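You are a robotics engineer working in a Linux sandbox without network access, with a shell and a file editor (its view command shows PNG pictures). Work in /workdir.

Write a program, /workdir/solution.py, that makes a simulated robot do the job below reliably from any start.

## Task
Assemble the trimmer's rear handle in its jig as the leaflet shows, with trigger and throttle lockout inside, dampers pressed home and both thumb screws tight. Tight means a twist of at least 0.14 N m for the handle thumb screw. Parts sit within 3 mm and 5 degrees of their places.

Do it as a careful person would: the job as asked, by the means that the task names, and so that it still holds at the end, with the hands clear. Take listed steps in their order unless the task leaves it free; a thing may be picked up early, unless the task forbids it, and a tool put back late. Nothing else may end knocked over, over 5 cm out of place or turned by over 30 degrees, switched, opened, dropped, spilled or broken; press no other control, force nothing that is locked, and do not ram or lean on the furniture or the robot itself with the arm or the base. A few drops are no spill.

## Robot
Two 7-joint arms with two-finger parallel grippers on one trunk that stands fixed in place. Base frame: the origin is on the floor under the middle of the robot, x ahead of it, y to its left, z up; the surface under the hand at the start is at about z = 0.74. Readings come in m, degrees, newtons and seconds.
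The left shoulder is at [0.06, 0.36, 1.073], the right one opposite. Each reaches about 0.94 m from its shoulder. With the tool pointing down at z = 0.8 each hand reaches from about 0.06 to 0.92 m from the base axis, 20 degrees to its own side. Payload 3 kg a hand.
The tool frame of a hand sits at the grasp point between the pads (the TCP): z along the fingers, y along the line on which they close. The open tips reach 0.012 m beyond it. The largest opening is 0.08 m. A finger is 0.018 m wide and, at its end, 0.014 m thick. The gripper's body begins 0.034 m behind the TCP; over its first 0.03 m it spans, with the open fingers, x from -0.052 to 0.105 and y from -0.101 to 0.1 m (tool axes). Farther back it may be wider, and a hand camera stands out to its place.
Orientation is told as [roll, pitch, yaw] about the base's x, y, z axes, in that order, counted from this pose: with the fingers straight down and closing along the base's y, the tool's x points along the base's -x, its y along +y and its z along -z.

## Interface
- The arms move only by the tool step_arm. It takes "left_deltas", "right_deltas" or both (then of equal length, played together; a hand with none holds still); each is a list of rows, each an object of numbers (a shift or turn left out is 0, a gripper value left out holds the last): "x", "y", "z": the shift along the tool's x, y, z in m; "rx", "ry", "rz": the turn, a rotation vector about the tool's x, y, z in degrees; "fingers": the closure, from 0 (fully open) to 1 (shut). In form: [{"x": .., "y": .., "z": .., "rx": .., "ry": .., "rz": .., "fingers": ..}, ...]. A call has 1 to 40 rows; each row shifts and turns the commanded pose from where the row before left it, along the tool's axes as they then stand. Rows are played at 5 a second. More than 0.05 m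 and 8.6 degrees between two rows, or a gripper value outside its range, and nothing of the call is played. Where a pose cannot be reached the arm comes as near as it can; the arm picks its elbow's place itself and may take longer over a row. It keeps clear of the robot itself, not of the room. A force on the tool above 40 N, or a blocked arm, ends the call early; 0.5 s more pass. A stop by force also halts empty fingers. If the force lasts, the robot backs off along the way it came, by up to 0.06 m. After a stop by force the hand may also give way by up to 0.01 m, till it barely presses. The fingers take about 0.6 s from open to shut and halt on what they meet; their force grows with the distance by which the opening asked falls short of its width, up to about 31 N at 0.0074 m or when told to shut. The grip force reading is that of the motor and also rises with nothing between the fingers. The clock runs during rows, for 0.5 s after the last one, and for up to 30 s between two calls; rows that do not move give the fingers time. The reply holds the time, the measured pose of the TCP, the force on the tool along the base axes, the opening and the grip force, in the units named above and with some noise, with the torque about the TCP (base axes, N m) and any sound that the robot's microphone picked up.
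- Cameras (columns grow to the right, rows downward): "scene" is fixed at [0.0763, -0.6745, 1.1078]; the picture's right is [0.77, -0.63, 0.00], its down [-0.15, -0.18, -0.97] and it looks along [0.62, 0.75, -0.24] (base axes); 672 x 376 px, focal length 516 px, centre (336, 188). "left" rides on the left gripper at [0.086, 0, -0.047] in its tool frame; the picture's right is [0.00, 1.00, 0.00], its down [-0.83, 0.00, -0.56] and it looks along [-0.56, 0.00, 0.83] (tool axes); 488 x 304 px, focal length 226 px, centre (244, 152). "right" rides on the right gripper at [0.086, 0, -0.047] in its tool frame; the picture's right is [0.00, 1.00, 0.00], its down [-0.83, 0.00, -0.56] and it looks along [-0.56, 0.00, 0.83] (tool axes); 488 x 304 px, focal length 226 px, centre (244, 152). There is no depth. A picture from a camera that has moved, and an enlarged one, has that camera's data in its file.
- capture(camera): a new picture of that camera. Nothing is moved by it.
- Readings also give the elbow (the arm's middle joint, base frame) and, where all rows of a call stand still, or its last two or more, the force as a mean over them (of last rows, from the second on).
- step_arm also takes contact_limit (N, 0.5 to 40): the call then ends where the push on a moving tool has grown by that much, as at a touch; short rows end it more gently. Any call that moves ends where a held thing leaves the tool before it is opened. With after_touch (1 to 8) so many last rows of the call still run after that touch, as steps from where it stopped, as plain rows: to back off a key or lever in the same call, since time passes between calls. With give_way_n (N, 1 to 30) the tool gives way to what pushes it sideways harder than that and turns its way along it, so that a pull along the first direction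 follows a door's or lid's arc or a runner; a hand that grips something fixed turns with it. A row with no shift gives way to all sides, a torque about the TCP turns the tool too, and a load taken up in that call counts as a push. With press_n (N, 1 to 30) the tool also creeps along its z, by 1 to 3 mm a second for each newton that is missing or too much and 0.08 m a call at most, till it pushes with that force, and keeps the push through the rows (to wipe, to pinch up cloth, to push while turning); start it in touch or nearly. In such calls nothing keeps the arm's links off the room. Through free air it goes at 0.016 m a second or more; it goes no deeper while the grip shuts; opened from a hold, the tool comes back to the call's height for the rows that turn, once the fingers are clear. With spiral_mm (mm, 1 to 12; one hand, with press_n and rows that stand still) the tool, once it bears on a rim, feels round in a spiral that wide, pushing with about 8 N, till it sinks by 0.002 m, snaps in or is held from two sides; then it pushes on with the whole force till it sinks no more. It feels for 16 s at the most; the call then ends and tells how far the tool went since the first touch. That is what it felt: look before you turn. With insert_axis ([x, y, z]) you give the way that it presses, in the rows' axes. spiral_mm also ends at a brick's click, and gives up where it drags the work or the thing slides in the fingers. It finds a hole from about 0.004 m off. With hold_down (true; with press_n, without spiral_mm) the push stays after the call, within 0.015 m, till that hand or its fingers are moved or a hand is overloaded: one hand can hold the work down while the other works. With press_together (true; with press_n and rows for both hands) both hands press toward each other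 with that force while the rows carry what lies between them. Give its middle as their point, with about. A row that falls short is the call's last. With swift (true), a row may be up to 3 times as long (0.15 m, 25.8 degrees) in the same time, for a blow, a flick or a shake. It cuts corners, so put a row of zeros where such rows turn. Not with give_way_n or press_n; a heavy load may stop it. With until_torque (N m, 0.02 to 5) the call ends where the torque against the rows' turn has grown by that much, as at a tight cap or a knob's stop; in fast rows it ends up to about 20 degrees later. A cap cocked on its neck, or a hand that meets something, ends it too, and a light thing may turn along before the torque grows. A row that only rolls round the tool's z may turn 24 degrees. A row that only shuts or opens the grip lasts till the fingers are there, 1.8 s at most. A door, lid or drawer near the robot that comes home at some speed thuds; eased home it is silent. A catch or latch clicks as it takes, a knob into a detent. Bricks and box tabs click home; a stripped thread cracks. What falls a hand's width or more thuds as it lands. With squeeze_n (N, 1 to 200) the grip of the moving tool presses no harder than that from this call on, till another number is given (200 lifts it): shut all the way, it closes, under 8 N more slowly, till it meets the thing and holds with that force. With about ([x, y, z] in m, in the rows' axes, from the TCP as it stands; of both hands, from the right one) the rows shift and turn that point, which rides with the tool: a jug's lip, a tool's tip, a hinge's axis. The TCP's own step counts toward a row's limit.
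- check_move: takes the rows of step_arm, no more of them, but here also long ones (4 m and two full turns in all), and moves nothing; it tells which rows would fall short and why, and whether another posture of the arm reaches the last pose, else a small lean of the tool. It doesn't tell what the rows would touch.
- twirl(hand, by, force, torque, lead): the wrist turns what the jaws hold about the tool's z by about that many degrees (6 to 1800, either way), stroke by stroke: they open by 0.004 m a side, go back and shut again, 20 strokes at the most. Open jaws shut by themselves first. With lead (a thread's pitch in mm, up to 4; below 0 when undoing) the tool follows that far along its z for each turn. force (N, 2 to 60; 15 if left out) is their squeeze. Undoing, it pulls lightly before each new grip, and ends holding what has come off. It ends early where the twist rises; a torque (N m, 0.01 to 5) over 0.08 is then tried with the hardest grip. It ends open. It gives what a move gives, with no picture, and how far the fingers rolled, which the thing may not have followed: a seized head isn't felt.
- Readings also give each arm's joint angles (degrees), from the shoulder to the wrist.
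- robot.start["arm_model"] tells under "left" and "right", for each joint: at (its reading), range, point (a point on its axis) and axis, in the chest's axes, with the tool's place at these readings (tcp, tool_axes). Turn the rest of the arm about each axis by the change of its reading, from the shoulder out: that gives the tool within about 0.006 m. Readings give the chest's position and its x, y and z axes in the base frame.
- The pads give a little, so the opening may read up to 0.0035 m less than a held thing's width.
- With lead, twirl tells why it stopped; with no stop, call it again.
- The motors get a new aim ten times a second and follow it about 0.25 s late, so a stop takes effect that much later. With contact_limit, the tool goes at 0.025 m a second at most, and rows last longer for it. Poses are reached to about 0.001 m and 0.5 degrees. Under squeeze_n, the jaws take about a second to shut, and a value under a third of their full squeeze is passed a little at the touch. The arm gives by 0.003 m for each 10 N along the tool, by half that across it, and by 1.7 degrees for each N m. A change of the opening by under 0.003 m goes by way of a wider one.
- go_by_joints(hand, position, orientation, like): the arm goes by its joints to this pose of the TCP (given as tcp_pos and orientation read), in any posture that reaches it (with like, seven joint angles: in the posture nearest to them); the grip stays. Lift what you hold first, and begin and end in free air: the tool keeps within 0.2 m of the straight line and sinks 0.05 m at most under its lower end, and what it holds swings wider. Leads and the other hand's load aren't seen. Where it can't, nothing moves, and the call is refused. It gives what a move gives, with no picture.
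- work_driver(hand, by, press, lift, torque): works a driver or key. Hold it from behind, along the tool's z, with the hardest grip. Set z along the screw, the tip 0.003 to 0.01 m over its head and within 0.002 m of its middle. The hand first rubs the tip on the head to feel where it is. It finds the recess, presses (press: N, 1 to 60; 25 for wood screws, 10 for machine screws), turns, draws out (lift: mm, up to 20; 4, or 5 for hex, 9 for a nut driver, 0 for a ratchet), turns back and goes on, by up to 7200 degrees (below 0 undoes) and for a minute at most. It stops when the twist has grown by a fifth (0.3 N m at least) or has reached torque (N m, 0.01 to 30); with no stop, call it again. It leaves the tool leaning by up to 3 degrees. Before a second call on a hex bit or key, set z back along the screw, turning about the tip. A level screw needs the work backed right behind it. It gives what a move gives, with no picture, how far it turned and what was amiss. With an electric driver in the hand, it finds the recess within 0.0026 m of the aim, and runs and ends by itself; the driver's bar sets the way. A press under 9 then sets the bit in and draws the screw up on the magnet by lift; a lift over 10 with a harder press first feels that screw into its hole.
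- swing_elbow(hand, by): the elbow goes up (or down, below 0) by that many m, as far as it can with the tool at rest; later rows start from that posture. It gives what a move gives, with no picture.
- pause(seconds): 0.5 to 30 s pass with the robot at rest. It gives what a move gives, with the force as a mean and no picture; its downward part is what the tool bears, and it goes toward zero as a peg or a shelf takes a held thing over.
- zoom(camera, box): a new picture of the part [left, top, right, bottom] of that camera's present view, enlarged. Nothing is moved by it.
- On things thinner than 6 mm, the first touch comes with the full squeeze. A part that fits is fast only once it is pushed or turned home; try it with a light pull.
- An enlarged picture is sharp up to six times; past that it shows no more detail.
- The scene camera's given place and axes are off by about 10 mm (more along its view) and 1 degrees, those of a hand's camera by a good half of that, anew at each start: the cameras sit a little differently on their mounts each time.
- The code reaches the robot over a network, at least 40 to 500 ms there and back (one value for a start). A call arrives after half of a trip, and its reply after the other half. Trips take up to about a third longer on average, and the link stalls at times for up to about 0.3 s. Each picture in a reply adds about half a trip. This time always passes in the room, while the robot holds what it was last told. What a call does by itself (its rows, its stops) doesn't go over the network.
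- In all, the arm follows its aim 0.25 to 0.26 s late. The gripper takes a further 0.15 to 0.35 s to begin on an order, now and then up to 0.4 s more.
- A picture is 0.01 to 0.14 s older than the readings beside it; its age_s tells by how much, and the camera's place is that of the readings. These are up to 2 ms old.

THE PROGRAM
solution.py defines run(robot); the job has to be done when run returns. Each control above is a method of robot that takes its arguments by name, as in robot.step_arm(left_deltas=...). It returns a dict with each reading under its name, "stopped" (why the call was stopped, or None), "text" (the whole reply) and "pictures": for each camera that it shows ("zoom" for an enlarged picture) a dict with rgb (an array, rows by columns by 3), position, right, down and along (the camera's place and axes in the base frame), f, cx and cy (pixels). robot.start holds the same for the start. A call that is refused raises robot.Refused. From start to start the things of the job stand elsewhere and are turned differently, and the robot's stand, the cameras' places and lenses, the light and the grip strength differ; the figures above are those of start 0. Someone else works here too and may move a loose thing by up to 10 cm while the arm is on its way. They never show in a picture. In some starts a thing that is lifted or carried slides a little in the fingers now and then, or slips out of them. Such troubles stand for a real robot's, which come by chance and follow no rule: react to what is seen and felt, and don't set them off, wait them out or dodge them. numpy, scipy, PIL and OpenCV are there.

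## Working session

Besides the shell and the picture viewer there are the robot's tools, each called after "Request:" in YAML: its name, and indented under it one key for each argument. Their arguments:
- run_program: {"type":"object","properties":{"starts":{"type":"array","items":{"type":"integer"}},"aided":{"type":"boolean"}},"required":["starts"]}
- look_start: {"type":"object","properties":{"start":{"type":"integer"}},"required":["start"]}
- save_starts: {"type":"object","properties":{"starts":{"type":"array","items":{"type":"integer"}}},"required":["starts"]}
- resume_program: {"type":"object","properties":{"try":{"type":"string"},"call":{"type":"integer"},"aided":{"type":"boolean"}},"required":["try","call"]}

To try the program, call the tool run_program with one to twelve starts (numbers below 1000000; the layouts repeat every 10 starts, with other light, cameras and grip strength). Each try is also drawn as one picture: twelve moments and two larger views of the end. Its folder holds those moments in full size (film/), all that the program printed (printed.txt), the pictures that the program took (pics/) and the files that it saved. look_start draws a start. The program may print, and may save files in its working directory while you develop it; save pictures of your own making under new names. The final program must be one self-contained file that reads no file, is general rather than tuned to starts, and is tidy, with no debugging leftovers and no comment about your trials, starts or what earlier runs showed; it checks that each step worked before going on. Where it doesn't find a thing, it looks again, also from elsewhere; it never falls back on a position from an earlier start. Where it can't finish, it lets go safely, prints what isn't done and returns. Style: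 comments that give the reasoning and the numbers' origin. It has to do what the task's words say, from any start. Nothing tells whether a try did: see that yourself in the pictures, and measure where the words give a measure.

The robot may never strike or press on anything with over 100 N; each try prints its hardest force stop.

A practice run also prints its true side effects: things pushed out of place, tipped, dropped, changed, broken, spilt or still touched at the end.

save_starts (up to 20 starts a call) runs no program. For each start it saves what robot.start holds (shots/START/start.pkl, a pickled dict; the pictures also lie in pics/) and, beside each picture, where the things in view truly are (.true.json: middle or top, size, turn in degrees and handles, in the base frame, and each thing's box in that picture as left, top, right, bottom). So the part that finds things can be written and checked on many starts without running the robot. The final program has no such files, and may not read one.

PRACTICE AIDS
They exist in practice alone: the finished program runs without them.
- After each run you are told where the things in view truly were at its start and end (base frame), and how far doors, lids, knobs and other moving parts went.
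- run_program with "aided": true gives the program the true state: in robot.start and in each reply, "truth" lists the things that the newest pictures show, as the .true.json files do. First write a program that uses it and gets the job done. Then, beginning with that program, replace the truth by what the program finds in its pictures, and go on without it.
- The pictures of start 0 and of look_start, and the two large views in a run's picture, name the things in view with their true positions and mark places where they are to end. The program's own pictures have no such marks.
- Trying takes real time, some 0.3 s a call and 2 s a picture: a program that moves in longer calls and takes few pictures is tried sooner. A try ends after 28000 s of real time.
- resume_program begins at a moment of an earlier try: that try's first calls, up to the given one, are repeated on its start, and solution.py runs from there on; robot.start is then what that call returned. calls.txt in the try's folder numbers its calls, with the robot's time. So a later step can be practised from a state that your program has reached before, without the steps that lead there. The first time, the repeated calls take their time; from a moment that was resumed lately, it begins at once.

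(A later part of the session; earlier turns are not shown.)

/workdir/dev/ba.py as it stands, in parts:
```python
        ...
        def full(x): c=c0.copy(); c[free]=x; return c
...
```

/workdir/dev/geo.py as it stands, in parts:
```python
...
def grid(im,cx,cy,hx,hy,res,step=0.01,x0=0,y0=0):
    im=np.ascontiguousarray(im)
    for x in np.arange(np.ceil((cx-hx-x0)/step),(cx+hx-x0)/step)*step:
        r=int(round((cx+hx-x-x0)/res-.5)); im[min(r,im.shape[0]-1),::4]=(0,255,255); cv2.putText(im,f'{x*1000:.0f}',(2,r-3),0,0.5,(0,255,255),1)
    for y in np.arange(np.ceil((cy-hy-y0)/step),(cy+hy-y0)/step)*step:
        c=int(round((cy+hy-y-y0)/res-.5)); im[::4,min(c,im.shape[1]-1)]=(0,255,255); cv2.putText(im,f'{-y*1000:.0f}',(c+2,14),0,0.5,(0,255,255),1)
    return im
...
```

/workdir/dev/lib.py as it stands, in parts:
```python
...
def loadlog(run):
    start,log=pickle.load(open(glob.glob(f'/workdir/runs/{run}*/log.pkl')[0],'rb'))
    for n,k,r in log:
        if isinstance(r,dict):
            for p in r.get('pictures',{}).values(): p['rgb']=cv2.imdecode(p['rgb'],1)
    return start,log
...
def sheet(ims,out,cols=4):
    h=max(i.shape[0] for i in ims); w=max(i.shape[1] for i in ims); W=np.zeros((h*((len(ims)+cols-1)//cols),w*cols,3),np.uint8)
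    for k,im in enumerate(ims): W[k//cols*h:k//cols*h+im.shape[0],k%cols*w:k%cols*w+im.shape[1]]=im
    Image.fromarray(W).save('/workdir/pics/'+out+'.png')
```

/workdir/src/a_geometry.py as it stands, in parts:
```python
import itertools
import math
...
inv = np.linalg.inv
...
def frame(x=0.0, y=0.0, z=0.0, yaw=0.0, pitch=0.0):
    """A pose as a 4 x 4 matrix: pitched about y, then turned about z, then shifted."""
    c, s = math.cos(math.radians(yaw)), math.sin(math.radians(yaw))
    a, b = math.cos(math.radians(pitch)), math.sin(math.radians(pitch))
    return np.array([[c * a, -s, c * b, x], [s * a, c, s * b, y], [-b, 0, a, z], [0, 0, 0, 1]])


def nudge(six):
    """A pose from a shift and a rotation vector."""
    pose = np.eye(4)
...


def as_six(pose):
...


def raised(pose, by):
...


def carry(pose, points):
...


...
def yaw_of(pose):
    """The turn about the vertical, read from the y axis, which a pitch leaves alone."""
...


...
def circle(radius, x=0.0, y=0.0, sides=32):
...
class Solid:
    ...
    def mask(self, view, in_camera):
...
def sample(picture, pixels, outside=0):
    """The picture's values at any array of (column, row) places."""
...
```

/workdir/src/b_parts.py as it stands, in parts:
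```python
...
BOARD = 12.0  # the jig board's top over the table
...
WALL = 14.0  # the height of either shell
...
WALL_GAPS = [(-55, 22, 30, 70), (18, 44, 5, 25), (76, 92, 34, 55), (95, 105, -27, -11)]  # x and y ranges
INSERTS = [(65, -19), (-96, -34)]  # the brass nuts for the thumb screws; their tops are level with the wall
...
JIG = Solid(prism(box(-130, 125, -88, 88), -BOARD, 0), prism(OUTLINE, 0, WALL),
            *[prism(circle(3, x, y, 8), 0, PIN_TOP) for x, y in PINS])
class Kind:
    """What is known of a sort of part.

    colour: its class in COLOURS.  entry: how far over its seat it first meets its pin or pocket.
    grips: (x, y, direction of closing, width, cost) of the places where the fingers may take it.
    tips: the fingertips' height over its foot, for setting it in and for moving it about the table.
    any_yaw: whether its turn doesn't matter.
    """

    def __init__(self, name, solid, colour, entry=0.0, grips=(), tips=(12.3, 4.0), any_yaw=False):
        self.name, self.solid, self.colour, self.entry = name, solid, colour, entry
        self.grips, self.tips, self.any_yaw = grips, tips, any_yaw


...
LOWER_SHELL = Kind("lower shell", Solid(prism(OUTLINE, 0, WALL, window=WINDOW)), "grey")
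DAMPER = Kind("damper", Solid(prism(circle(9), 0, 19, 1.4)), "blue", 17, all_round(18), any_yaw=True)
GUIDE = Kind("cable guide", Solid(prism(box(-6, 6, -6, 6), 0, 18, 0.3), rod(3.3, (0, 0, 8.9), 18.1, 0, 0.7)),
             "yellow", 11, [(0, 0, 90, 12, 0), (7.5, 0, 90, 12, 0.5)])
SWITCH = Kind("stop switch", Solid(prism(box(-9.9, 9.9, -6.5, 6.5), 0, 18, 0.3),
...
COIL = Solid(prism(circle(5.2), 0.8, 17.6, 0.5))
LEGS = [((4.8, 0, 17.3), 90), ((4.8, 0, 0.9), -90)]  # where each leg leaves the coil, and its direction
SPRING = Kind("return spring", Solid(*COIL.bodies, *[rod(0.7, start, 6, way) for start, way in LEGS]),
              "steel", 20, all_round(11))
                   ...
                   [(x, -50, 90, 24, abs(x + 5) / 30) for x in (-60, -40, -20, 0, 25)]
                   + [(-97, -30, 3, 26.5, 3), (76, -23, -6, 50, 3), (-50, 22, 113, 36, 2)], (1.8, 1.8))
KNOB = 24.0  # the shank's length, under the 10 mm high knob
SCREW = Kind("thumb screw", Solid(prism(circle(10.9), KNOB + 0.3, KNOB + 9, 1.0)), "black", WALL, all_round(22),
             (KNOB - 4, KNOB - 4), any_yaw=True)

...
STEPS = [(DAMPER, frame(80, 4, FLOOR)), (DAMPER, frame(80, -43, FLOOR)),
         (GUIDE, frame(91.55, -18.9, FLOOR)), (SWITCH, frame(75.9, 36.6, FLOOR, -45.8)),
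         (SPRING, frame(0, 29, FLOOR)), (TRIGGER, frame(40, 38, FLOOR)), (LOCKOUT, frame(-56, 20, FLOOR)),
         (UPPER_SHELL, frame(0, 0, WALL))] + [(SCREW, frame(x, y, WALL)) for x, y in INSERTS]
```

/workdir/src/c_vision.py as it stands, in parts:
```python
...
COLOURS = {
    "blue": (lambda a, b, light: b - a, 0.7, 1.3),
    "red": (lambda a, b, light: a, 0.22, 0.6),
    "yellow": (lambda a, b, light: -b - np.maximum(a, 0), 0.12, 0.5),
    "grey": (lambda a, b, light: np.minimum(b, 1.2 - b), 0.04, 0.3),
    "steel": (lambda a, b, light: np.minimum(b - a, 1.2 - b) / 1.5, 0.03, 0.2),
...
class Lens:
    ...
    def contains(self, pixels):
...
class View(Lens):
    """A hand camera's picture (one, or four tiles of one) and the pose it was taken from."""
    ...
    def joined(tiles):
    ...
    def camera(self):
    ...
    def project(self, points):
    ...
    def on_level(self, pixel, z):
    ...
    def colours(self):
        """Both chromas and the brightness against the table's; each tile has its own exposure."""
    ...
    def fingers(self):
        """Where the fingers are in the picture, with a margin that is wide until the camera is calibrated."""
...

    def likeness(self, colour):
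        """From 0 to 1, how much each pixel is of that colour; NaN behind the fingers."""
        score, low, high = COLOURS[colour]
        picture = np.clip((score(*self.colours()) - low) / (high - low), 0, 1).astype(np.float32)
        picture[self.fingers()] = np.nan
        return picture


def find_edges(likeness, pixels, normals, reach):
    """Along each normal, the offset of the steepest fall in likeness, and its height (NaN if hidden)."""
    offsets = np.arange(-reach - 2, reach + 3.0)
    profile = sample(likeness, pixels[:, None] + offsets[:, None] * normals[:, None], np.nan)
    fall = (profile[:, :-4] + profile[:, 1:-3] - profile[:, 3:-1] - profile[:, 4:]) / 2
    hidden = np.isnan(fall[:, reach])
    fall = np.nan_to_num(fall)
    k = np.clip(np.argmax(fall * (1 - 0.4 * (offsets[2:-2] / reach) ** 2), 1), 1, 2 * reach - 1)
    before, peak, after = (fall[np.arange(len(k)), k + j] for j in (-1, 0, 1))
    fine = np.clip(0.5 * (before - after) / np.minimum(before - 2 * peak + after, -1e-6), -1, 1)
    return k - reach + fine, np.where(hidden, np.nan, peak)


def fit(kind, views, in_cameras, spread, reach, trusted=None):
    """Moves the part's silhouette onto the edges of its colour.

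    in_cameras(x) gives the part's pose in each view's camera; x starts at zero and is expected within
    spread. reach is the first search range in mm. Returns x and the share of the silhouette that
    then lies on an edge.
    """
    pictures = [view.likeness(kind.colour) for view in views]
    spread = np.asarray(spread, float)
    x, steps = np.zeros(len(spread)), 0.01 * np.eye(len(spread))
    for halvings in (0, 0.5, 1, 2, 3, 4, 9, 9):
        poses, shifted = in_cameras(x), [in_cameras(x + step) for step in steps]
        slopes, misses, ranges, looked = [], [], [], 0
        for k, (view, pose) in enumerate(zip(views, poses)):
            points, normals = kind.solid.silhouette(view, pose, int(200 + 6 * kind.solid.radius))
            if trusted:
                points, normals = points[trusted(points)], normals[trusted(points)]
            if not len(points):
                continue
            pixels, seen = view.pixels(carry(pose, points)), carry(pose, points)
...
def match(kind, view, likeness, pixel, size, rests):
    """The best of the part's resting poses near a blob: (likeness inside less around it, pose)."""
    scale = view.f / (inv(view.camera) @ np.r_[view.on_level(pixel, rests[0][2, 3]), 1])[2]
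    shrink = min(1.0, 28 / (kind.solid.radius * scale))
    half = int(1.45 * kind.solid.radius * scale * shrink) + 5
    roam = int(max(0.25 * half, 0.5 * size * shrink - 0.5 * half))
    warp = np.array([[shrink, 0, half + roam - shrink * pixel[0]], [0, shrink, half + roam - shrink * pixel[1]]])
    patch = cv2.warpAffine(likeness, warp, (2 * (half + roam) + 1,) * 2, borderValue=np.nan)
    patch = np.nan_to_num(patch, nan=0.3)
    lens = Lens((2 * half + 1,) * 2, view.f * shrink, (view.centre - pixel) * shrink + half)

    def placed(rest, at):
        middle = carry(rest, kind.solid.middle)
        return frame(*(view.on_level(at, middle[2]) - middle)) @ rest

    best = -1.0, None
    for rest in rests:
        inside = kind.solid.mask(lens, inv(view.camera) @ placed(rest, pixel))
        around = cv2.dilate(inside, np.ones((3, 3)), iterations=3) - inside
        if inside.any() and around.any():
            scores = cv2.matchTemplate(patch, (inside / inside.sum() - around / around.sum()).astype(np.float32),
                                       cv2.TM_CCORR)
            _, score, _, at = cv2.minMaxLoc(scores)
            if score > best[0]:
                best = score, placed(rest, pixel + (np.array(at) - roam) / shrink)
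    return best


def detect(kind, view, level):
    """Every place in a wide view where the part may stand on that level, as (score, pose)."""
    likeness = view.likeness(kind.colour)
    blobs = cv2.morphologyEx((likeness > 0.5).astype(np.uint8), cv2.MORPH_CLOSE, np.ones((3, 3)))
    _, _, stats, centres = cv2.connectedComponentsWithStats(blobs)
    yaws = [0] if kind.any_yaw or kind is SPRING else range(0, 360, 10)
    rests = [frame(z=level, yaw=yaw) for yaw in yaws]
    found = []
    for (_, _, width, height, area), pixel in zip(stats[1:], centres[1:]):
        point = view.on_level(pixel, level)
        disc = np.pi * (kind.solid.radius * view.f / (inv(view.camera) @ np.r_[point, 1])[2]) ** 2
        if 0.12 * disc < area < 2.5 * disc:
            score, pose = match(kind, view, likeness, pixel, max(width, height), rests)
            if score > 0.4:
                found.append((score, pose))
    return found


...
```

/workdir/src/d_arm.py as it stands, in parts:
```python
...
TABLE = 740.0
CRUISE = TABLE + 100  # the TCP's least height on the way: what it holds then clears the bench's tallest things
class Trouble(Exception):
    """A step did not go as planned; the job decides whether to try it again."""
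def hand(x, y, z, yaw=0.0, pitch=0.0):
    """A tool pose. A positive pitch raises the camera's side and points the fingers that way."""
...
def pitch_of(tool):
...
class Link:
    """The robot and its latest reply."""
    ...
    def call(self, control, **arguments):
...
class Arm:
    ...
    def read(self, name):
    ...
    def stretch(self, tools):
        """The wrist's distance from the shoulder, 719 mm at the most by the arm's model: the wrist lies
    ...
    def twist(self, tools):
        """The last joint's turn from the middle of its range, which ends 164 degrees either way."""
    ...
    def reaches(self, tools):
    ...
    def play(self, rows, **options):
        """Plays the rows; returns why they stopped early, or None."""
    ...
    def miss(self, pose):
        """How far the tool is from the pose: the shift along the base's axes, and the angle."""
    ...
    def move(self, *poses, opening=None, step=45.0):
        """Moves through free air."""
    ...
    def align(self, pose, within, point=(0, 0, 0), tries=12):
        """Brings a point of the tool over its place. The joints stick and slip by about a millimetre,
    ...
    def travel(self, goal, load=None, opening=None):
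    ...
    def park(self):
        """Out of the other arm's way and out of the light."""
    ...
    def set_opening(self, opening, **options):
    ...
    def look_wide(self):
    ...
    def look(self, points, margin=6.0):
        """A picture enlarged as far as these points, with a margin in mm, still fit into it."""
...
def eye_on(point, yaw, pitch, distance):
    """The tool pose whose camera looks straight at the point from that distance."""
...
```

View /workdir/pics/a.png

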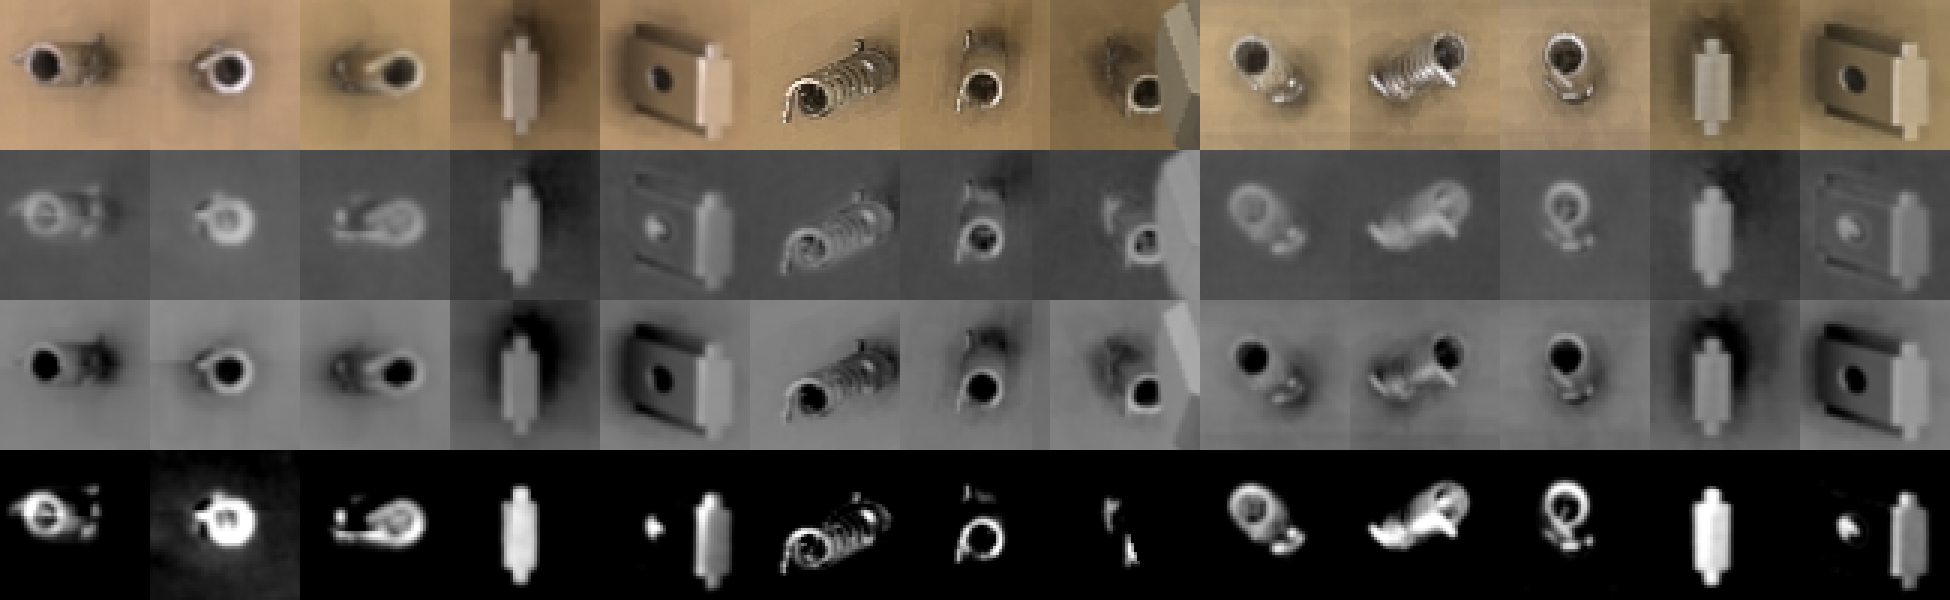

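```bash
cd /workdir/src; python3 - <<'E'
s=open('c_vision.py').read()
s=s.replace('''"yellow": (lambda a, b, light: -b - np.maximum(a, 0), 0.12, 0.5),''','''"yellow": (lambda a, b, light: -b - np.maximum(a, -3 * a - 0.3), 0.12, 0.5),''')
old=s[s.index('    def likeness('):s.index('def find_edges(')]
new='''    def likeness(self, colour, scale=1.0):
        """From 0 to 1, how much each pixel is of that colour; NaN behind the fingers. scale is in px/mm."""
        score, low, high = COLOURS[colour]
        a, b, light = self.colours()
        picture = (score(a, b, light) - low) / (high - low)
        if colour == "steel":  # the coil mirrors the table, but its 2 mm stripes give it away
            kernel = cv2.getStructuringElement(cv2.MORPH_ELLIPSE, (2 * int(1.1 * scale) + 3,) * 2)
            stripes = cv2.morphologyEx(light, cv2.MORPH_CLOSE, kernel) - cv2.morphologyEx(light, cv2.MORPH_OPEN, kernel)
            picture = np.maximum(picture, (stripes - 0.1) / 0.3)
        picture = picture.clip(0, 1).astype(np.float32)
        picture[self.fingers()] = np.nan
        return picture

    def scale(self, point):
        return self.f / max(20.0, carry(inv(self.camera), point)[2])


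'''
s=s.replace(old,new)
s=s.replace('''    pictures = [view.likeness(kind.colour) for view in views]
    spread = np.asarray(spread, float)
    x, steps = np.zeros(len(spread)), 0.01 * np.eye(len(spread))
''','''    spread = np.asarray(spread, float)
    x, steps = np.zeros(len(spread)), 0.01 * np.eye(len(spread))
    pictures = [view.likeness(kind.colour, view.f / max(20.0, pose[2, 3])) for view, pose in zip(views, in_cameras(x))]
''')
s=s.replace('''    scale = view.f / (inv(view.camera) @ np.r_[view.on_level(pixel, rests[0][2, 3]), 1])[2]
''','''    scale = view.scale(view.on_level(pixel, rests[0][2, 3]))
''')
old=s[s.index('def detect('):]
new='''def detect_spring(view, level):
    """The spring's sides mirror the table, so it is found by its top: a grey ring round a dark bore."""
    spacing, top = 0.7, level + LEGS[0][0][2]
    x, y = view.on_level(view.centre, top)[:2]
    extent = min(400, (view.camera[2, 3] - top) * 1.2 * view.shape[1] / 2 / view.f)
    steps = np.arange(-extent, extent, spacing)
    spots = np.stack(np.broadcast_arrays(x + steps[np.abs(steps) < 260, None], y + steps, top), -1)
    a, b, light = view.colours()
    pixels = view.project(spots)
    grey, light = sample(np.where(view.fingers(), 0, np.minimum(b - a, 0.5)), pixels), sample(light, pixels)
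    distance = np.hypot(*np.mgrid[-14:15, -14:15]) * spacing

    def mean(picture, inner, outer):
        kernel = ((distance >= inner) & (distance < outer)).astype(np.float32)
        return cv2.filter2D(picture, -1, kernel / kernel.sum())

    score = np.minimum((mean(light, 4, 5.2) - mean(light, 0, 3)) / 1.0,
                       (mean(grey, 4, 5.2) - np.abs(mean(grey, 7.5, 9.8))) / 0.2)
    peaks = np.argwhere((score > 0.3) & (score == cv2.dilate(score, np.ones((15, 15)))))
    return [(min(1.0, 0.3 + score[i, j] / 2), frame(*spots[i, j, :2], level)) for i, j in peaks]


def detect(kind, view, level):
    """Every place in a wide view where the part may stand on that level, as (score, pose)."""
    if kind is SPRING:
        return detect_spring(view, level)
    likeness = view.likeness(kind.colour)
    blobs = cv2.morphologyEx((likeness > 0.5).astype(np.uint8), cv2.MORPH_CLOSE, np.ones((3, 3)))
    _, _, stats, centres = cv2.connectedComponentsWithStats(blobs)
    rests = [frame(z=level, yaw=yaw) for yaw in ([0] if kind.any_yaw else range(0, 360, 10))]
    found = []
    for (_, _, width, height, area), pixel in zip(stats[1:], centres[1:]):
        disc = np.pi * (kind.solid.radius * view.scale(view.on_level(pixel, level))) ** 2
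        if 0.12 * disc < area < 2.5 * disc:
            score, pose = match(kind, view, likeness, pixel, max(width, height), rests)
            if score > 0.45:
                found.append((score, pose))
    return found


def refine(kind, views, pose, reach=6.0, spread=(5, 5, 1, 0.01, 0.01, 10), axes=np.eye(4)):
    """The part's pose fitted to the views, and the share of its silhouette that fits. spread is how
    far the pose may be off along and about these axes, through the part's middle."""
    centre = axes.copy()
    centre[:3, 3] = carry(pose, kind.solid.middle)
    cameras = [inv(view.camera) @ centre for view in views]
    rest = inv(centre) @ pose
    x, share = fit(kind, views, lambda x: [camera @ nudge(x) @ rest for camera in cameras], spread, reach)
    return centre @ nudge(x) @ rest, share


def turn_spring(views, pose):
    """The spring's pose, turned about its axis so that its legs lie where the pictures show thin steel."""
    yaws = np.arange(0, 360, 1.5)
    legs = np.vstack([carry(frame(*start, way), [(along, 0, 0) for along in np.arange(0, 8.1, 0.5)])
                      for start, way in LEGS])
    weights = np.tile(np.where(np.arange(0, 8.1, 0.5) < 6.3, 1.0, -0.5), 2)  # no steel beyond a leg's end
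    points = np.array([carry(pose @ frame(yaw=yaw), legs) for yaw in yaws])
    evidence = np.zeros(len(yaws))
    for view in views:
        scale = view.scale(pose[:3, 3])
        picture = view.likeness("steel", scale)
        picture -= cv2.blur(np.nan_to_num(picture) * (1 - COIL.mask(view, inv(view.camera) @ pose)), (int(5 * scale),) * 2)
        coil = cv2.dilate(COIL.mask(view, inv(view.camera) @ pose), np.ones((2 * int(0.6 * scale) + 1,) * 2))
        picture = cv2.GaussianBlur(np.where(coil, 0.2, np.nan_to_num(picture, nan=0.2)).astype(np.float32), (0, 0), 0.3 * scale)
        evidence += (sample(picture, view.project(points), 0.2) - 0.2) @ weights
    return pose @ frame(yaw=yaws[np.argmax(evidence)])
'''
s=s.replace(old,new)
open('c_vision.py','w').write(s)

s=open('b_parts.py').read()
s=s.replace("tips=(12.3, 4.0)","tips=(4.0, 12.0)").replace('''[(0, 0, 90, 12, 0), (7.5, 0, 90, 12, 0.5)])''','''[(0, 0, 90, 12, 0), (0, 0, 0, 12, 0)], (4.0, 13.1))''').replace("(1.8, 1.8))","(1.8,))").replace("(KNOB - 4, KNOB - 4)","(KNOB - 4, KNOB + 1)")
s=s.replace("tips: the fingertips' height over its foot, for setting it in and for moving it about the table.","tips: heights of the fingertips over its foot; the higher one clears the lower shell's wall.")
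open('b_parts.py','w').write(s)
E
git init -q /workdir/src 2>/dev/null; mv e_job.py f_job.py
cat > e_plan.py <<'E'


# ---------------------------------------------------------------- planning

class Heights:
    """How high things stand over each square millimetre of the bench."""
    CORNER, SHAPE = np.array([400, -750]), (750, 1400)

    def __init__(self, grid=None):
        self.grid = np.zeros(self.SHAPE, np.float32) if grid is None else grid.copy()

    def stamp(self, solid, pose):
        corners = carry(pose, solid.vertices)
        cells = np.round(16 * (corners[:, :2] - self.CORNER)).astype(np.int32)[:, ::-1]
        layer = np.zeros_like(self.grid)
        upward = [solid.faces[k] for k in np.flatnonzero(solid.normals @ pose[2, :3] > 1e-6)]
        for face in sorted(upward, key=lambda face: corners[face, 2].max()):
            cv2.fillPoly(layer, [cells[face]], float(corners[face, 2].max()), shift=4)
        np.maximum(self.grid, layer, out=self.grid)
        return self

    def at(self, points):
        cells = np.round(points[..., :2] - self.CORNER).astype(int).clip(0, np.array(self.SHAPE) - 1)
        return self.grid[cells[..., 0], cells[..., 1]]

    def clears(self, tools, opening, margin=0.8):
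        """For each tool pose, whether the hand stays over everything."""
        points = underside(opening, margin) @ tools[..., :3, :3].swapaxes(-1, -2) + tools[..., None, :3, 3]
        return (points[..., 2] - self.at(points) > 0.75).all(-1)


@functools.cache
def underside(opening, margin):
    """Points on the hand's lower faces, in the tool's frame, widened by the margin (measured in pictures)."""
    def patch(x0, x1, y0, y1, z, spacing):
        xs, ys = (np.linspace(a - margin, b + margin, int((b - a) / spacing) + 2) for a, b in ((x0, x1), (y0, y1)))
        return np.array([(x, y, z) for x in xs for y in ys])

    inner = opening / 2
    finger = np.vstack([patch(-5.5 + margin, 5.5 - margin, inner, inner + 14.5, 12, 3),  # its corners are rounded
                        patch(-9, 9, inner, inner + 14.5, 9.5, 3), patch(-10, 10, inner, inner + 24, -12, 6)])
    return np.vstack([finger, finger * (1, -1, 1), patch(-22, 22, -101, 101, -31, 11), patch(-52, -22, -30, 30, -41, 10),
                      patch(80, 97, -13, 13, -48, 9), patch(110, 110, -13, 13, -66, 9)])


PLAY = 4.0  # room between each open finger and the part


class Grips:
    """Every way to take an upright part from above: tool poses in the part's frame, widths and costs.

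    The tool may lean about the line on which the fingers close, which adds up to 80 mm to its reach.
    """

    def __init__(self, kind):
        tools, table = [], []
        stand = frame(700, 0, TABLE)
        own = Heights().stamp(kind.solid, stand)
        styles = itertools.product((-12, -6, 0, 6, 12, 18, 24, 30, 36), kind.tips)
        for style, (pitch, tips) in enumerate(styles):
            for (x, y, direction, width, cost), flip in itertools.product(kind.grips, (-90, 90)):
                tool = hand(0, 0, 0, direction + flip, pitch)
                lift = tips - carry(tool, underside(0, 0)[underside(0, 0)[:, 2] > 0])[:, 2].min()
                depth = kind.solid.height - lift - carry(tool, (0, 0, 12))[2]  # how much of the pads' length holds
                tool = frame(*((x, y) - carry(tool, (0, 0, 12 - min(depth, 16) / 2))[:2]), lift) @ tool
                if depth > 3.8 and own.clears(stand @ tool, width + 2 * PLAY, 0):
                    tools.append(tool)
                    table.append((width, style, cost + (pitch / 15) ** 2 + 0.3 * (pitch < 0) + (6 / depth) ** 2))
        self.tools = np.array(tools)
        self.widths, self.styles, self.costs = np.array(table).T

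    def costs_at(self, pose, heights, arms):
        """The cost of each grip for each arm with the part at that pose; infinite where it can't be."""
        tools = pose @ self.tools
        costs = np.array([np.where(arm.reaches(tools), (np.maximum(arm.stretch(tools) - 685, 0) / 14) ** 2
                                   + np.maximum(np.abs(arm.twist(tools)) - 125, 0) / 25, np.inf) for arm in arms])
        for width in np.unique(self.widths):
            some = np.flatnonzero((self.widths == width) & np.isfinite(costs).any(0))
            costs[:, some[~heights.clears(tools[some], width + 2 * PLAY)]] = np.inf
            costs[:, some[~heights.clears(tools[some], width + 2 * PLAY, 5)]] += 1.5
        return costs


grips_of = functools.cache(Grips)
Transfer = collections.namedtuple("Transfer", "cost arm grip width goal")


def best_transfer(kind, arms, taking, goal, leaving):
    """The cheapest arm and grip, given their costs where the part is taken and where it is left."""
    grips = grips_of(kind)
    last = np.tile(np.arange(len(grips.costs)), (len(arms), 1))
    if kind.any_yaw:  # a round part may be left turned any way, so by any grip of the same lean and depth
        for style in np.unique(grips.styles):
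            same = np.flatnonzero(grips.styles == style)
            last[:, same] = same[leaving[:, same].argmin(1)][:, None]
    total = taking + np.take_along_axis(leaving, last, 1) + grips.costs
    a, g = np.unravel_index(total.argmin(), total.shape)
    return Transfer(total[a, g], arms[a], grips.tools[g], grips.widths[g],
                    goal @ grips.tools[last[a, g]] @ inv(grips.tools[g]))
E
sed -i 's/^import itertools/import collections\nimport functools\nimport itertools/' a_geometry.py
cat > f_job.py <<'E'


# ---------------------------------------------------------------- the job

HOVER = 60.0  # from this far over a grip the camera sees the part clear of the open fingers


def wall_top(points):
    """Which silhouette points of the lower shell lie on its wall's top, away from gaps and shadows."""
    x, y, z = points.T
    gaps = [(x > x0) & (x < x1) & (y > y0) & (y < y1) for x0, x1, y0, y1 in WALL_GAPS]
    return (z > WALL - 0.01) & ~np.any(gaps, 0)


def note(*things):
    print(*[np.round(t, 2) if isinstance(t, (np.ndarray, float, np.floating)) else t for t in things])


class Part:
    def __init__(self, kind, pose):
        self.kind, self.pose, self.fitted = kind, pose, False

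    @property
    def points(self):
        return carry(self.pose, self.kind.solid.vertices)

    @property
    def middle(self):
        return carry(self.pose, self.kind.solid.middle)


class Job:
    def __init__(self, robot):
        self.link = Link(robot)
        self.arms = [Arm(self.link, "right"), Arm(self.link, "left")]
        self.jig, self.parts, self.views = None, [], []

    @property
    def table(self):
        return self.jig[2, 3] - BOARD

    def use(self, arm):
        for other in self.arms:
            if other is not arm:
                other.park()

    # -------- getting to know the bench

    def viewpoint(self, arm, point, turn, pitch, distance):
        """The reachable pose that looks at the point most nearly as asked; turn counts from the arm's bearing."""
        bearing = math.degrees(math.atan2(point[1] - arm.shoulder[1], point[0] - arm.shoulder[0]))
        options = [(abs(more) / 25 + abs(p - pitch) / 12 + (d - distance) / 60, eye_on(point, bearing + turn + more, p, d))
                   for more in range(-90, 91, 15) for p in range(-20, 56, 6) for d in distance + np.arange(0, 181, 30)]
        options = [(cost, pose) for cost, pose in options
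                   if arm.reaches(pose) and arm.stretch(pose) < 705 and pose[2, 3] > CRUISE]
        if not options:
            raise Trouble(f"the {arm.side} camera can't be turned on {np.round(point)}")
        return min(options, key=lambda option: option[0])[1]

    def scan(self, arm, places):
        """Wide views straight down on the bench."""
        self.use(arm)
        views = []
        for x, y in places:
            arm.travel(eye_on(np.array([x, y, TABLE]), 180, 34, 330), opening=80)
            views.append(arm.look_wide())
        if arm.table_colour is None:
            # Bare table is most of what lies in front of the robot.
            spots = np.array([(x, y, TABLE) for x in range(600, 930, 5) for y in range(-450, 200, 5)])
            arm.table_colour = np.median(np.vstack([
                sample(View.joined(view.tiles), view.project(spots))[view.contains(view.project(spots)), :2]
                for view in views]), 0)
        return views

    def find_jig(self, views):
        """The two shells have one outline; the lower one has the brass nuts."""
        found = []
        for view in views:
            for score, pose in detect(LOWER_SHELL, view, TABLE + BOARD):
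                pose, _ = refine(LOWER_SHELL, [view], pose, 10, (8, 8, 1, 0.01, 0.01, 8))
                rings = np.vstack([np.c_[circle(4.4, x, y), np.full(32, WALL)] for x, y in INSERTS])
                brass = np.nan_to_num(sample(view.likeness("yellow"), view.project(carry(pose, rings)))).mean()
                if brass > 0.15:
                    found.append((score + brass, pose))
        return max(found, key=lambda item: item[0])[1] if found else None

    def calibrate(self, arm, jig):
        """Looks at both ends of the lower shell from several sides, and fits the camera's mount and the
        jig's pose at once."""
        corners = carry(jig, LOWER_SHELL.solid.vertices)
        views = []
        for end, turn, pitch in ((1, 180, 34), (-1, 170, 10), (1, 130, 4), (-1, 70, 10), (1, 10, 4), (-1, -50, 16)):
            point = carry(jig, (-5 + 65 * end, -5, WALL))
            arm.travel(self.viewpoint(arm, point, -arm.sign * turn, pitch, 190))
            views.append(arm.look(corners[np.linalg.norm(corners - point, axis=1) < 110], 0))

        def jig_at(x):
            return jig @ frame(*x[6:])

        def in_cameras(x):
            return [inv(view.told @ nudge(x[:6])) @ jig_at(x) for view in views]

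        # The task gives the mount's error as some 6 mm and 0.6 degrees.
        x, share = fit(LOWER_SHELL, views, in_cameras, (6, 6, 8, 1, 1, 1, 10, 10, 3, 3), 20, wall_top)
        note('calibrated', arm.side, x[:6], as_six(jig_at(x)), share)
        if share > 0.6:
            arm.mount, arm.calibrated = nudge(x[:6]), True
            return jig_at(x)
        return None

    def survey(self):
        rows = [(730, -420), (790, -250), (730, -80)], [(790, 320), (730, 150), (790, -20)]
        for arm, places in zip(self.arms, rows):
            views = self.scan(arm, places)
            jig = self.calibrate(arm, self.find_jig(views))
            if self.jig is None:
                self.jig = jig
            arm.base = self.jig @ inv(jig)
            self.views += views
        for kind, count in collections.Counter(kind for kind, _ in STEPS).items():
            found = self.candidates(kind, self.views)
            note(kind.name, [(round(s, 2), *p[:2, 3].round().astype(int).tolist(), round(yaw_of(p))) for s, p in found[:4]])
            self.parts += [Part(kind, pose) for _, pose in found[:count]]
        self.map_bench(self.views)

    def candidates(self, kind, views):
        """Places where the views agree that such a part stands on the table, best first, as (score, pose)."""
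        found = sorted(((score, pose, view) for view in views for score, pose in detect(kind, view, self.table)),
                       key=lambda item: -item[0])
        jig, places = Heights().stamp(JIG, self.jig), []
        while found:
            score, pose, view = found[0]
            middle = carry(pose, kind.solid.middle)
            near = [np.linalg.norm(carry(other, kind.solid.middle) - middle) < 6 + 0.3 * kind.solid.radius
                    for _, other, _ in found]
            scores = [item[0] for item, close in zip(found, near) if close]
            found = [item for item, close in zip(found, near) if not close]
            if jig.at(middle) == 0 and self.on_bare_table(kind, pose, view):
                if kind is not SPRING:
                    pose = refine(kind, [view], pose, 4, (3, 3, 0.01, 0.01, 0.01, 6))[0]
                places.append((score + 0.1 * min(len(scores) - 1, 2), pose))
        return sorted(places, key=lambda place: -place[0])

    @staticmethod
    def on_bare_table(kind, pose, view):
        """Whether there is table round the part, as there isn't round the leaflet's drawings."""
        size = view.scale(pose[:3, 3])
        distance = cv2.distanceTransform(1 - kind.solid.mask(view, inv(view.camera) @ pose), cv2.DIST_L2, 3)
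        around = (distance > 5 * size) & (distance < 15 * size) & ~view.fingers()
        a, b, _ = view.colours()
        return around.any() and (np.hypot(a, b)[around] < 0.15).mean() > 0.3

    def map_bench(self, views):
        """Notes where the table is bare, and how high the things that aren't parts may stand."""
        cells = np.stack(np.meshgrid(*[np.arange(0, n, 2.0) for n in Heights.SHAPE], indexing="ij"), -1)
        spots = np.dstack([cells + Heights.CORNER + 0.5, np.full(cells.shape[:2], self.table + 3)])
        strange = []
        for view in views:
            a, b, light = view.colours()
            picture = np.where(view.fingers(), np.nan, np.maximum(np.hypot(a, b) / 0.13, -light / 0.9))
            strange.append(sample(picture.astype(np.float32), view.project(spots), np.nan))
        strange = np.fmin.reduce(strange)  # table seen from one side is table
        known = Heights().stamp(JIG, self.jig)
        for part in self.parts:
            known.stamp(part.kind.solid, part.pose)
        known = cv2.dilate(known.grid[::2, ::2], np.ones((9, 9))) > 0
        taken = cv2.morphologyEx(((strange > 1) & ~known).astype(np.uint8), cv2.MORPH_OPEN, np.ones((2, 2)))
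        taken = cv2.morphologyEx(taken, cv2.MORPH_CLOSE, np.ones((9, 9))) > 0
        bare = ~taken & (np.isfinite(strange) | known)
        # Nothing stands in front of the table's edge. The leaflet at its back leans away by 28 degrees.
        front = np.argmax(bare[:, np.abs(spots[0, :, 1] - self.jig[1, 3]) < 300].mean(1) > 0.7)
        taken[:front + 2] = bare[:front + 2] = False
        x = spots[..., 0]
        back = np.maximum(np.where(bare, x, 0).max(0), self.jig[0, 3] + 120)
        heights = self.table + np.maximum(45.0 * taken, 1.88 * (x - back))  # no loose thing is over 45 mm high
        self.others, self.bare = (np.kron(grid, np.ones((2, 2))).astype(np.float32) for grid in (heights, bare))

    def heights(self, without=None):
        heights = Heights(self.others).stamp(JIG, self.jig)
        for part in self.parts:
            if part is not without:
                heights.stamp(part.kind.solid, part.pose)
        return heights

    # -------- choosing how to move a part

    def free_spots(self, part, heights):
        """A few places, well apart, with bare table all round for the part and the fingers."""
        free = ((self.bare > 0) & (heights.grid < self.table + 1)).astype(np.uint8)
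        room = cv2.distanceTransform(free, cv2.DIST_L2, 5)
        xs, ys = np.mgrid[560:860:10, -450:400:10].reshape(2, -1)
        spots = np.c_[xs, ys][Heights(room).at(np.c_[xs, ys]) > min(part.kind.solid.radius + 25, 65)]
        # Near the robot, and on the way from the part to the jig.
        order = (spots[:, 0] + 0.3 * np.linalg.norm(spots - part.middle[:2], axis=1)
                 + 0.5 * np.linalg.norm(spots - self.jig[:2, 3], axis=1)).argsort()
        chosen = []
        for spot in spots[order]:
            if all(np.linalg.norm(spot - other) > 55 for other in chosen):
                chosen.append(spot)
        return chosen[:12], Heights(room)

    def plan(self, part, seat):
        """The part's next transfer: straight to its seat where one grip serves at both ends, else to a
        free spot from which one does. Returns it and whether it ends at the seat."""
        kind, heights = part.kind, self.heights(part)
        grips = grips_of(kind)
        taking = grips.costs_at(part.pose, heights, self.arms)
        for costs, arm in zip(taking, self.arms):  # of equal grips, the one that the hand is nearest to
            tools = part.pose @ grips.tools
            costs += np.abs(arm.twist(tools) - arm.twist(arm.pose)) / 400
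            costs += 0.6 * (np.linalg.norm(tools[:, :3, :] - raised(arm.pose, -HOVER)[:3], axis=(1, 2)) > 20)
        seating = grips.costs_at(seat, heights, self.arms)
        best, direct = best_transfer(kind, self.arms, taking, seat, seating), True
        cost, detour = best.cost, 5.0 if kind is not SCREW else 15.0
        if cost > detour + 3:
            spots, room = self.free_spots(part, heights)
            for spot, yaw in itertools.product(spots, [0] if kind.any_yaw else range(0, 360, 30)):
                rest = frame(*spot, self.table, yaw_of(seat) + yaw) @ frame(*-kind.solid.middle[:2])
                if room.at(carry(rest, kind.solid.vertices)).min() < 12:
                    continue
                there = grips.costs_at(rest, heights, self.arms)
                first = best_transfer(kind, self.arms, taking, rest, there)
                total = detour + first.cost + best_transfer(kind, self.arms, there, seat, seating).cost
                if total < cost - 0.2:
                    best, direct, cost = first, False, total
        if not np.isfinite(cost):
            raise Trouble(f"there is no way to take the {kind.name}")
        note('plan', kind.name, best.arm.side, 'direct' if direct else f'via {best.goal[:2, 3].round()}', 'cost', cost,
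             'pitch', pitch_of(best.grip), 'grip', best.grip[:3, 3], 'stretch', best.arm.stretch(part.pose @ best.grip),
             best.arm.stretch(best.goal @ best.grip))
        return best, direct

    # -------- taking and leaving a part

    def measure(self, part, views, reach=6.0, spread=(5, 5, 1, 0.01, 0.01, 10)):
        """Fits the part's pose to close views; returns whether it is there."""
        pose, share = refine(part.kind, views, part.pose, reach, spread)
        if part.kind is SPRING and share > 0.4:
            pose, share = refine(SPRING, views, turn_spring(views, pose), 1, (*spread[:5], 2))
        note('  measured', part.kind.name, len(views), as_six(pose), 'change', pose[:3, 3] - part.pose[:3, 3], share)
        if share > 0.5:
            part.pose = pose
        return share > 0.5

    def approach(self, part, seat):
        """Goes over the part and looks, until the plan holds for where the part really is."""
        view = None
        for _ in range(6):
            transfer, direct = self.plan(part, seat)
            arm, over = transfer.arm, raised(part.pose @ transfer.grip, HOVER)
            shift, angle = arm.miss(over)
            if view and view.arm is arm and np.linalg.norm(shift) < 15 and angle < 15:
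                return transfer, direct, view
            self.use(arm)
            arm.travel(over, opening=80)
            view = arm.look(part.points, 12)
            if not self.measure(part, [view]):
                raise Trouble(f"the {part.kind.name} isn't where it was")
        raise Trouble(f"the {part.kind.name} can't be approached")

    def lower(self, arm, goal, limit):
        """Straight down to the goal in short rows; returns whether a touch of that force ended it."""
        stopped = arm.play(arm.rows([goal], 2.0) + [{"z": 0.0}], contact_limit=limit)
        note('    lower', arm.miss(goal)[0], arm.read('ft_force'), stopped and stopped[:70])
        return stopped

    def take(self, part, transfer, view):
        """Grips the part; returns its pose in the tool's frame."""
        arm, kind = transfer.arm, part.kind
        pick = part.pose @ transfer.grip
        above = raised(pick, part.points[:, 2].max() + 19 - pick[2, 3])
        arm.move(above, opening=transfer.width + 2 * PLAY)
        arm.align(above, 1.0, (0, 0, 12), 4)
        if self.lower(arm, pick, 4) and arm.miss(pick)[0][2] < -1.5:
            raise Trouble(f"the fingers met something over the {kind.name}")
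        if not self.measure(part, [view, arm.look(part.points)], 2):
            raise Trouble(f"the {kind.name} isn't between the fingers")
        arm.align(part.pose @ transfer.grip, 0.8, (0, 0, 12), 4)
        arm.set_opening(0)
        arm.play([{"z": 0.0}])
        note('  shut', arm.opening, arm.read('grasp_force'), arm.read('ft_force'))
        if not -4.5 < arm.opening - transfer.width < 3:
            raise Trouble(f"the fingers closed to {arm.opening:.0f} mm on the {kind.name}")
        view = arm.look(part.points)
        pose, share = refine(kind, [view], part.pose, 3, (1, 2, 0.1, 0.5, 0.5, 0.01 if kind.any_yaw else 4))
        note('  in hand', as_six(inv(transfer.grip @ inv(arm.pose) @ pose)), share)
        return inv(arm.pose) @ pose

    def check_hold(self, arm, part, held):
        """Looks at the part in the fingers, where it may have slid; returns its pose in the tool's frame."""
        kind = part.kind
        view = arm.look(carry(arm.pose @ held, kind.solid.vertices))
        pose, share = refine(kind, [view], arm.pose @ held, 4, (2, 0.5, 2, 2, 6, 2), arm.pose)
        points = kind.solid.vertices[view.contains(view.project(carry(pose, kind.solid.vertices)))]
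        moved = np.linalg.norm(view.project(carry(pose, points)) - view.project(carry(arm.pose @ held, points)), axis=1)
        moved = moved.mean() / view.scale(carry(pose, points).mean(0)) if len(points) else 99
        note('  hold', as_six(inv(arm.pose) @ pose @ inv(held)), 'moved', moved, share, arm.opening)
        if share < 0.35:
            raise Trouble(f"the {kind.name} isn't seen in the fingers")
        return inv(arm.pose) @ pose if moved > 0.4 else held

    def let_go(self, arm, width):
        """Takes the push off (the arm gives 0.3 mm for each newton), opens a little and rises."""
        push = arm.read("ft_force")[2]
        if push > 3:
            arm.play(arm.rows([raised(arm.pose, 0.3 * (push - 1))]))
        arm.set_opening(width + 2 * PLAY)
        arm.move(raised(arm.pose, 20), step=10)
        arm.move(raised(arm.pose, HOVER - 20), opening=80)

    def insert(self, arm, part, held, seat):
        """Lowers the held part onto its pin or into its pocket, feeling for it if it doesn't go in."""
        kind, goal = part.kind, seat @ inv(held)
        over = raised(goal, kind.entry + 3)
        arm.move(over)
        arm.align(over, 0.35, held[:3, 3])
        note('  aligned', carry(over, held[:3, 3]) - carry(arm.pose, held[:3, 3]), arm.miss(over)[1])
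        self.lower(arm, raised(goal, -2), 5)
        gap = -arm.miss(goal)[0][2]
        if gap > 1.5:
            down = [float(v) for v in -arm.pose[2, :3]]
            options = {"spiral_mm": 3} if gap > kind.entry - 4 else {}
            arm.play([{"z": 0.0}] * 10, press_n=25 if kind is DAMPER else 12, insert_axis=down, **options)
            note('    pressed', options, arm.miss(goal)[0], arm.read('ft_force'), self.link.reply['text'].split('\n')[-1])

    def fetch(self, part, seat):
        for _ in range(4):
            transfer, direct, view = self.approach(part, seat)
            arm, kind = transfer.arm, part.kind
            held = self.take(part, transfer, view)
            arm.move(raised(arm.pose, 12), step=6)
            over = raised(transfer.goal @ inv(held), 50)
            arm.travel(over, carry(held, kind.solid.vertices))
            held = self.check_hold(arm, part, held)
            if direct:
                view = arm.look(carry(self.jig, LOWER_SHELL.solid.vertices))
                centre = self.jig @ frame(*(inv(self.jig) @ seat)[:2, 3])
                x, share = fit(LOWER_SHELL, [view], lambda x: [inv(view.camera) @ centre @ frame(*x) @ inv(centre) @ self.jig], (1, 1, 0.5, 0.5), 2, wall_top)
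                note('  local jig', x, share)
                self.insert(arm, part, held, transfer.goal)
            else:
                goal = transfer.goal @ inv(held)
                arm.move(raised(goal, 6))
                self.lower(arm, raised(goal, -3), 3)
            part.pose = arm.pose @ held
            self.let_go(arm, transfer.width)
            pose, share = refine(kind, [arm.look(part.points)], transfer.goal, 3, (2, 2, 2, 1, 1, 4))
            note('  left at', as_six(inv(transfer.goal) @ pose), share, 'time', self.link.reply['time_s'])
            part.pose = transfer.goal
            if direct:
                return

    def tighten(self, screw):
        grips = grips_of(SCREW)
        costs = grips.costs_at(screw.pose, self.heights(screw), self.arms) + grips.costs
        costs[:, (np.abs(grips.tools[:, 2, 0]) > 0.01) | (grips.tools[:, 2, 3] < KNOB + 12)] = np.inf
        a, g = np.unravel_index(costs.argmin(), costs.shape)
        arm, pick = self.arms[a], screw.pose @ grips.tools[g]
        self.use(arm)
        arm.travel(raised(pick, 20), opening=32)
        arm.align(raised(pick, 20), 0.5)
        self.lower(arm, pick, 4)
        for _ in range(6):
            reply = self.link.call("twirl", hand=arm.side, by=1800, force=15, torque=0.2, lead=0.8)
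            note('  twirl', arm.miss(pick)[0], reply['stopped'], [l for l in reply['text'].split('\n') if not l.startswith(('left_', 'right_', 'chest'))])
            if 'tight' in reply['text'] or 'twist' in reply['text']:
                break
        self.let_go(arm, 24)

    def assemble(self):
        for kind, seat in STEPS:
            seat = self.jig @ seat
            part = min((part for part in self.parts if part.kind is kind and not part.fitted),
                       key=lambda part: np.linalg.norm(part.middle - seat[:3, 3]))
            self.fetch(part, seat)
            part.fitted = True
            if kind is SCREW:
                self.tighten(part)
        for arm in self.arms:
            arm.park()


def run(robot):
    job = Job(robot)
    job.survey()
    job.assemble()
E
cd ../dev; cat > t4.py <<'E'
from lib import *
# offline: old 4-view surveys, parts, map and plans
maps=[]
for run in sys.argv[1:]:
    start,log=loadlog(run)
    class R: pass
    R.start=start; job=Job(R); cal={}
    for line in open(glob.glob(f'/workdir/runs/{run}*/printed.txt')[0]):
        if line.startswith('calibrated'):
            n=list(map(float,re.findall(r'-?\d+\.\d*',line))); cal[line.split()[1]]=n
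    tiles=[]
    for n,k,r in log:
        job.link.reply={**job.link.reply,**r}
        if n=='zoom' and k['box'][2]-k['box'][0]==244 and k['box'][0] in(0,244) and k['box'][1] in (0,152):
            tiles.append(r['pictures']['zoom'])
            if len(tiles)==4: job.views.append(View(job.arms[k['camera']=='left'],tiles)); tiles=[]
    job.jig=nudge(cal['right'][6:12])
    for a in job.arms: a.mount=nudge(cal[a.side][:6]); a.calibrated=True; a.base=job.jig@inv(nudge(cal[a.side][6:12])); a.table_colour=np.array([.18,-.3])
    t=time.time()
    for kind, count in collections.Counter(kind for kind, _ in STEPS).items():
        found = job.candidates(kind, job.views)
        note(kind.name, [(round(float(s), 2), *p[:2, 3].round().astype(int).tolist(), round(yaw_of(p))) for s, p in found[:4]])
        job.parts += [Part(kind, pose) for _, pose in found[:count]]
    job.map_bench(job.views); print('t',time.time()-t)
    h=job.heights().grid; maps.append(np.dstack([((h-job.table)*5).clip(0,255)]*2+[job.bare*80]).astype(np.uint8)[::-1,::-1][::2,::2])
    for kind,seat in STEPS:
        ps=[p for p in job.parts if p.kind is kind and not p.fitted]
        if not ps: print('missing',kind.name); continue
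        p=ps[0]; t=time.time()
        for _ in range(3):
            try: tr,d=job.plan(p,job.jig@seat)
            except Trouble as e: print(e); break
            p.pose=tr.goal
            if d: break
        p.pose=job.jig@seat; p.fitted=True
        if time.time()-t>1: print('   t',round(time.time()-t,1))
sheet(maps,'a',2)
E
time python3 t4.py 010_start0 010_start2 010_start5
```

```text
damper [(0.99, 722, -232, 0), (0.97, 671, -249, 0)]
cable guide [(0.84, 633, -223, -141), (0.64, 609, 170, 8)]
stop switch [(1.07, 827, -162, -46)]
return spring [(1.06, 759, -199, 0), (0.93, 671, -245, 0), (0.91, 722, -229, 0), (0.71, 961, -213, 0)]
trigger [(0.97, 605, 211, 40)]
throttle lockout [(0.91, 579, 301, 49)]
upper shell [(0.85, 831, 280, 61)]
thumb screw [(1.08, 896, -140, 0), (0.95, 900, -306, 0), (0.59, 674, -231, -1), (0.49, 722, -215, 0)]
t 4.458817005157471
plan damper right direct cost 1.33 pitch 0.0 grip [ 0.  0. 24.] stretch 594.69 682.41
plan damper right direct cost 1.34 pitch 0.0 grip [ 0.  0. 24.] stretch 542.2 639.19
plan cable guide right direct cost 3.62 pitch 0.0 grip [ 0.   0.  25.1] stretch 510.73 656.95
there is no way to take the stop switch
plan return spring right direct cost 4.01 pitch 12.0 grip [ 0.52 -1.92 24.88] stretch 640.77 697.96
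there is no way to take the trigger
plan throttle lockout left direct cost 3.53 pitch 12.0 grip [ 5.16  8.23 24.88] stretch 457.74 683.0
plan upper shell left direct cost 6.49 pitch -6.0 grip [-50.6   21.75  14.31] stretch 658.83 699.92
plan thumb screw right direct cost 7.22 pitch 30.0 grip [-3.44  0.   33.14] stretch 703.36 588.46
plan thumb screw right direct cost 4.35 pitch 24.0 grip [-2.6  0.7 33.2] stretch 693.09 668.65
damper [(0.93, 767, -370, 0), (0.83, 615, -243, 0)]
cable guide [(0.86, 642, -283, -59), (0.59, 741, 40, -109)]
stop switch [(1.01, 719, -402, -1), (0.53, 710, 160, 70)]
return spring [(0.91, 614, -241, 0), (0.88, 621, -98, 0), (0.81, 766, -372, 0), (0.76, 627, -231, 0)]
trigger [(1.12, 710, 8, 169)]
throttle lockout [(1.09, 716, 159, 132)]
upper shell [(0.93, 885, 67, -78)]
thumb screw [(1.1, 942, -280, 1), (1.01, 693, -140, 0), (0.52, 721, -375, 0), (0.52, 764, -351, -1)]
t 4.66410231590271
plan damper right direct cost 1.35 pitch 0.0 grip [ 0.  0. 24.] stretch 626.88 685.77
plan damper right direct cost 1.63 pitch 0.0 grip [ 0.  0. 24.] stretch 489.72 639.35
plan cable guide right direct cost 5.88 pitch 6.0 grip [ 0.    1.03 25.61] stretch 528.04 683.98
plan stop switch right direct cost 5.0 pitch 12.0 grip [ 0.   -1.99 24.88] stretch 585.04 693.47
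plan return spring right direct cost 3.87 pitch -6.0 grip [-0.   -0.97 24.51] stretch 485.53 700.64
there is no way to take the trigger
plan throttle lockout left via [576. -41.] cost 8.91 pitch 0.0 grip [ 6.2  9.8 16. ] stretch 597.49 585.34
plan throttle lockout right direct cost 4.25 pitch 18.0 grip [ 4.61  7.39 25.11] stretch 494.37 694.05
plan upper shell left via [696. -13.] cost 10.95 pitch -12.0 grip [-61.35 -50.    14.68] stretch 702.97 672.97
plan upper shell right direct cost 1.15 pitch 0.0 grip [  0.  -50.   13.8] stretch 645.51 643.94
there is no way to take the thumb screw
plan thumb screw right direct cost 0.83 pitch 0.0 grip [ 0.  0. 32.] stretch 589.28 681.89
damper [(1.05, 916, -290, -1), (1.03, 792, -194, 0)]
cable guide [(0.76, 640, -333, -173), (0.54, 597, 139, 21), (0.49, 597, 185, -171)]
stop switch [(1.08, 760, -293, 114), (0.51, 611, 296, -6)]
return spring [(0.95, 885, 63, 0), (0.93, 793, -190, 0), (0.92, 918, -286, 0), (0.72, 755, -141, 0)]
trigger [(0.82, 598, 184, 31)]
throttle lockout [(0.96, 651, 237, 103)]
upper shell [(0.84, 772, 308, -72)]
thumb screw [(1.08, 696, -274, 0), (0.65, 759, -144, 0), (0.62, 907, -268, -1), (0.48, 632, 276, 0)]
t 5.230372667312622
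there is no way to take the damper
plan damper right direct cost 1.34 pitch 0.0 grip [ 0.  0. 24.] stretch 670.03 639.7
plan cable guide right direct cost 3.9 pitch 0.0 grip [ 0.   0.  25.1] stretch 502.34 657.44
plan stop switch right direct cost 5.51 pitch 12.0 grip [ 0.   -1.99 24.88] stretch 666.03 699.36
there is no way to take the return spring
   t 3.8
there is no way to take the trigger
plan throttle lockout left direct cost 3.39 pitch 12.0 grip [ 5.16  8.23 24.88] stretch 557.21 681.36
plan upper shell left direct cost 1.42 pitch 0.0 grip [  0.  -50.   13.8] stretch 589.98 670.21
plan thumb screw right direct cost 0.82 pitch 0.0 grip [ 0.  0. 32.] stretch 561.23 665.23
plan thumb screw right direct cost 1.71 pitch 12.0 grip [ 0.89 -0.89 32.88] stretch 671.04 691.34
real	0m25.651s
user	0m24.498s
sys	0m1.535s
```

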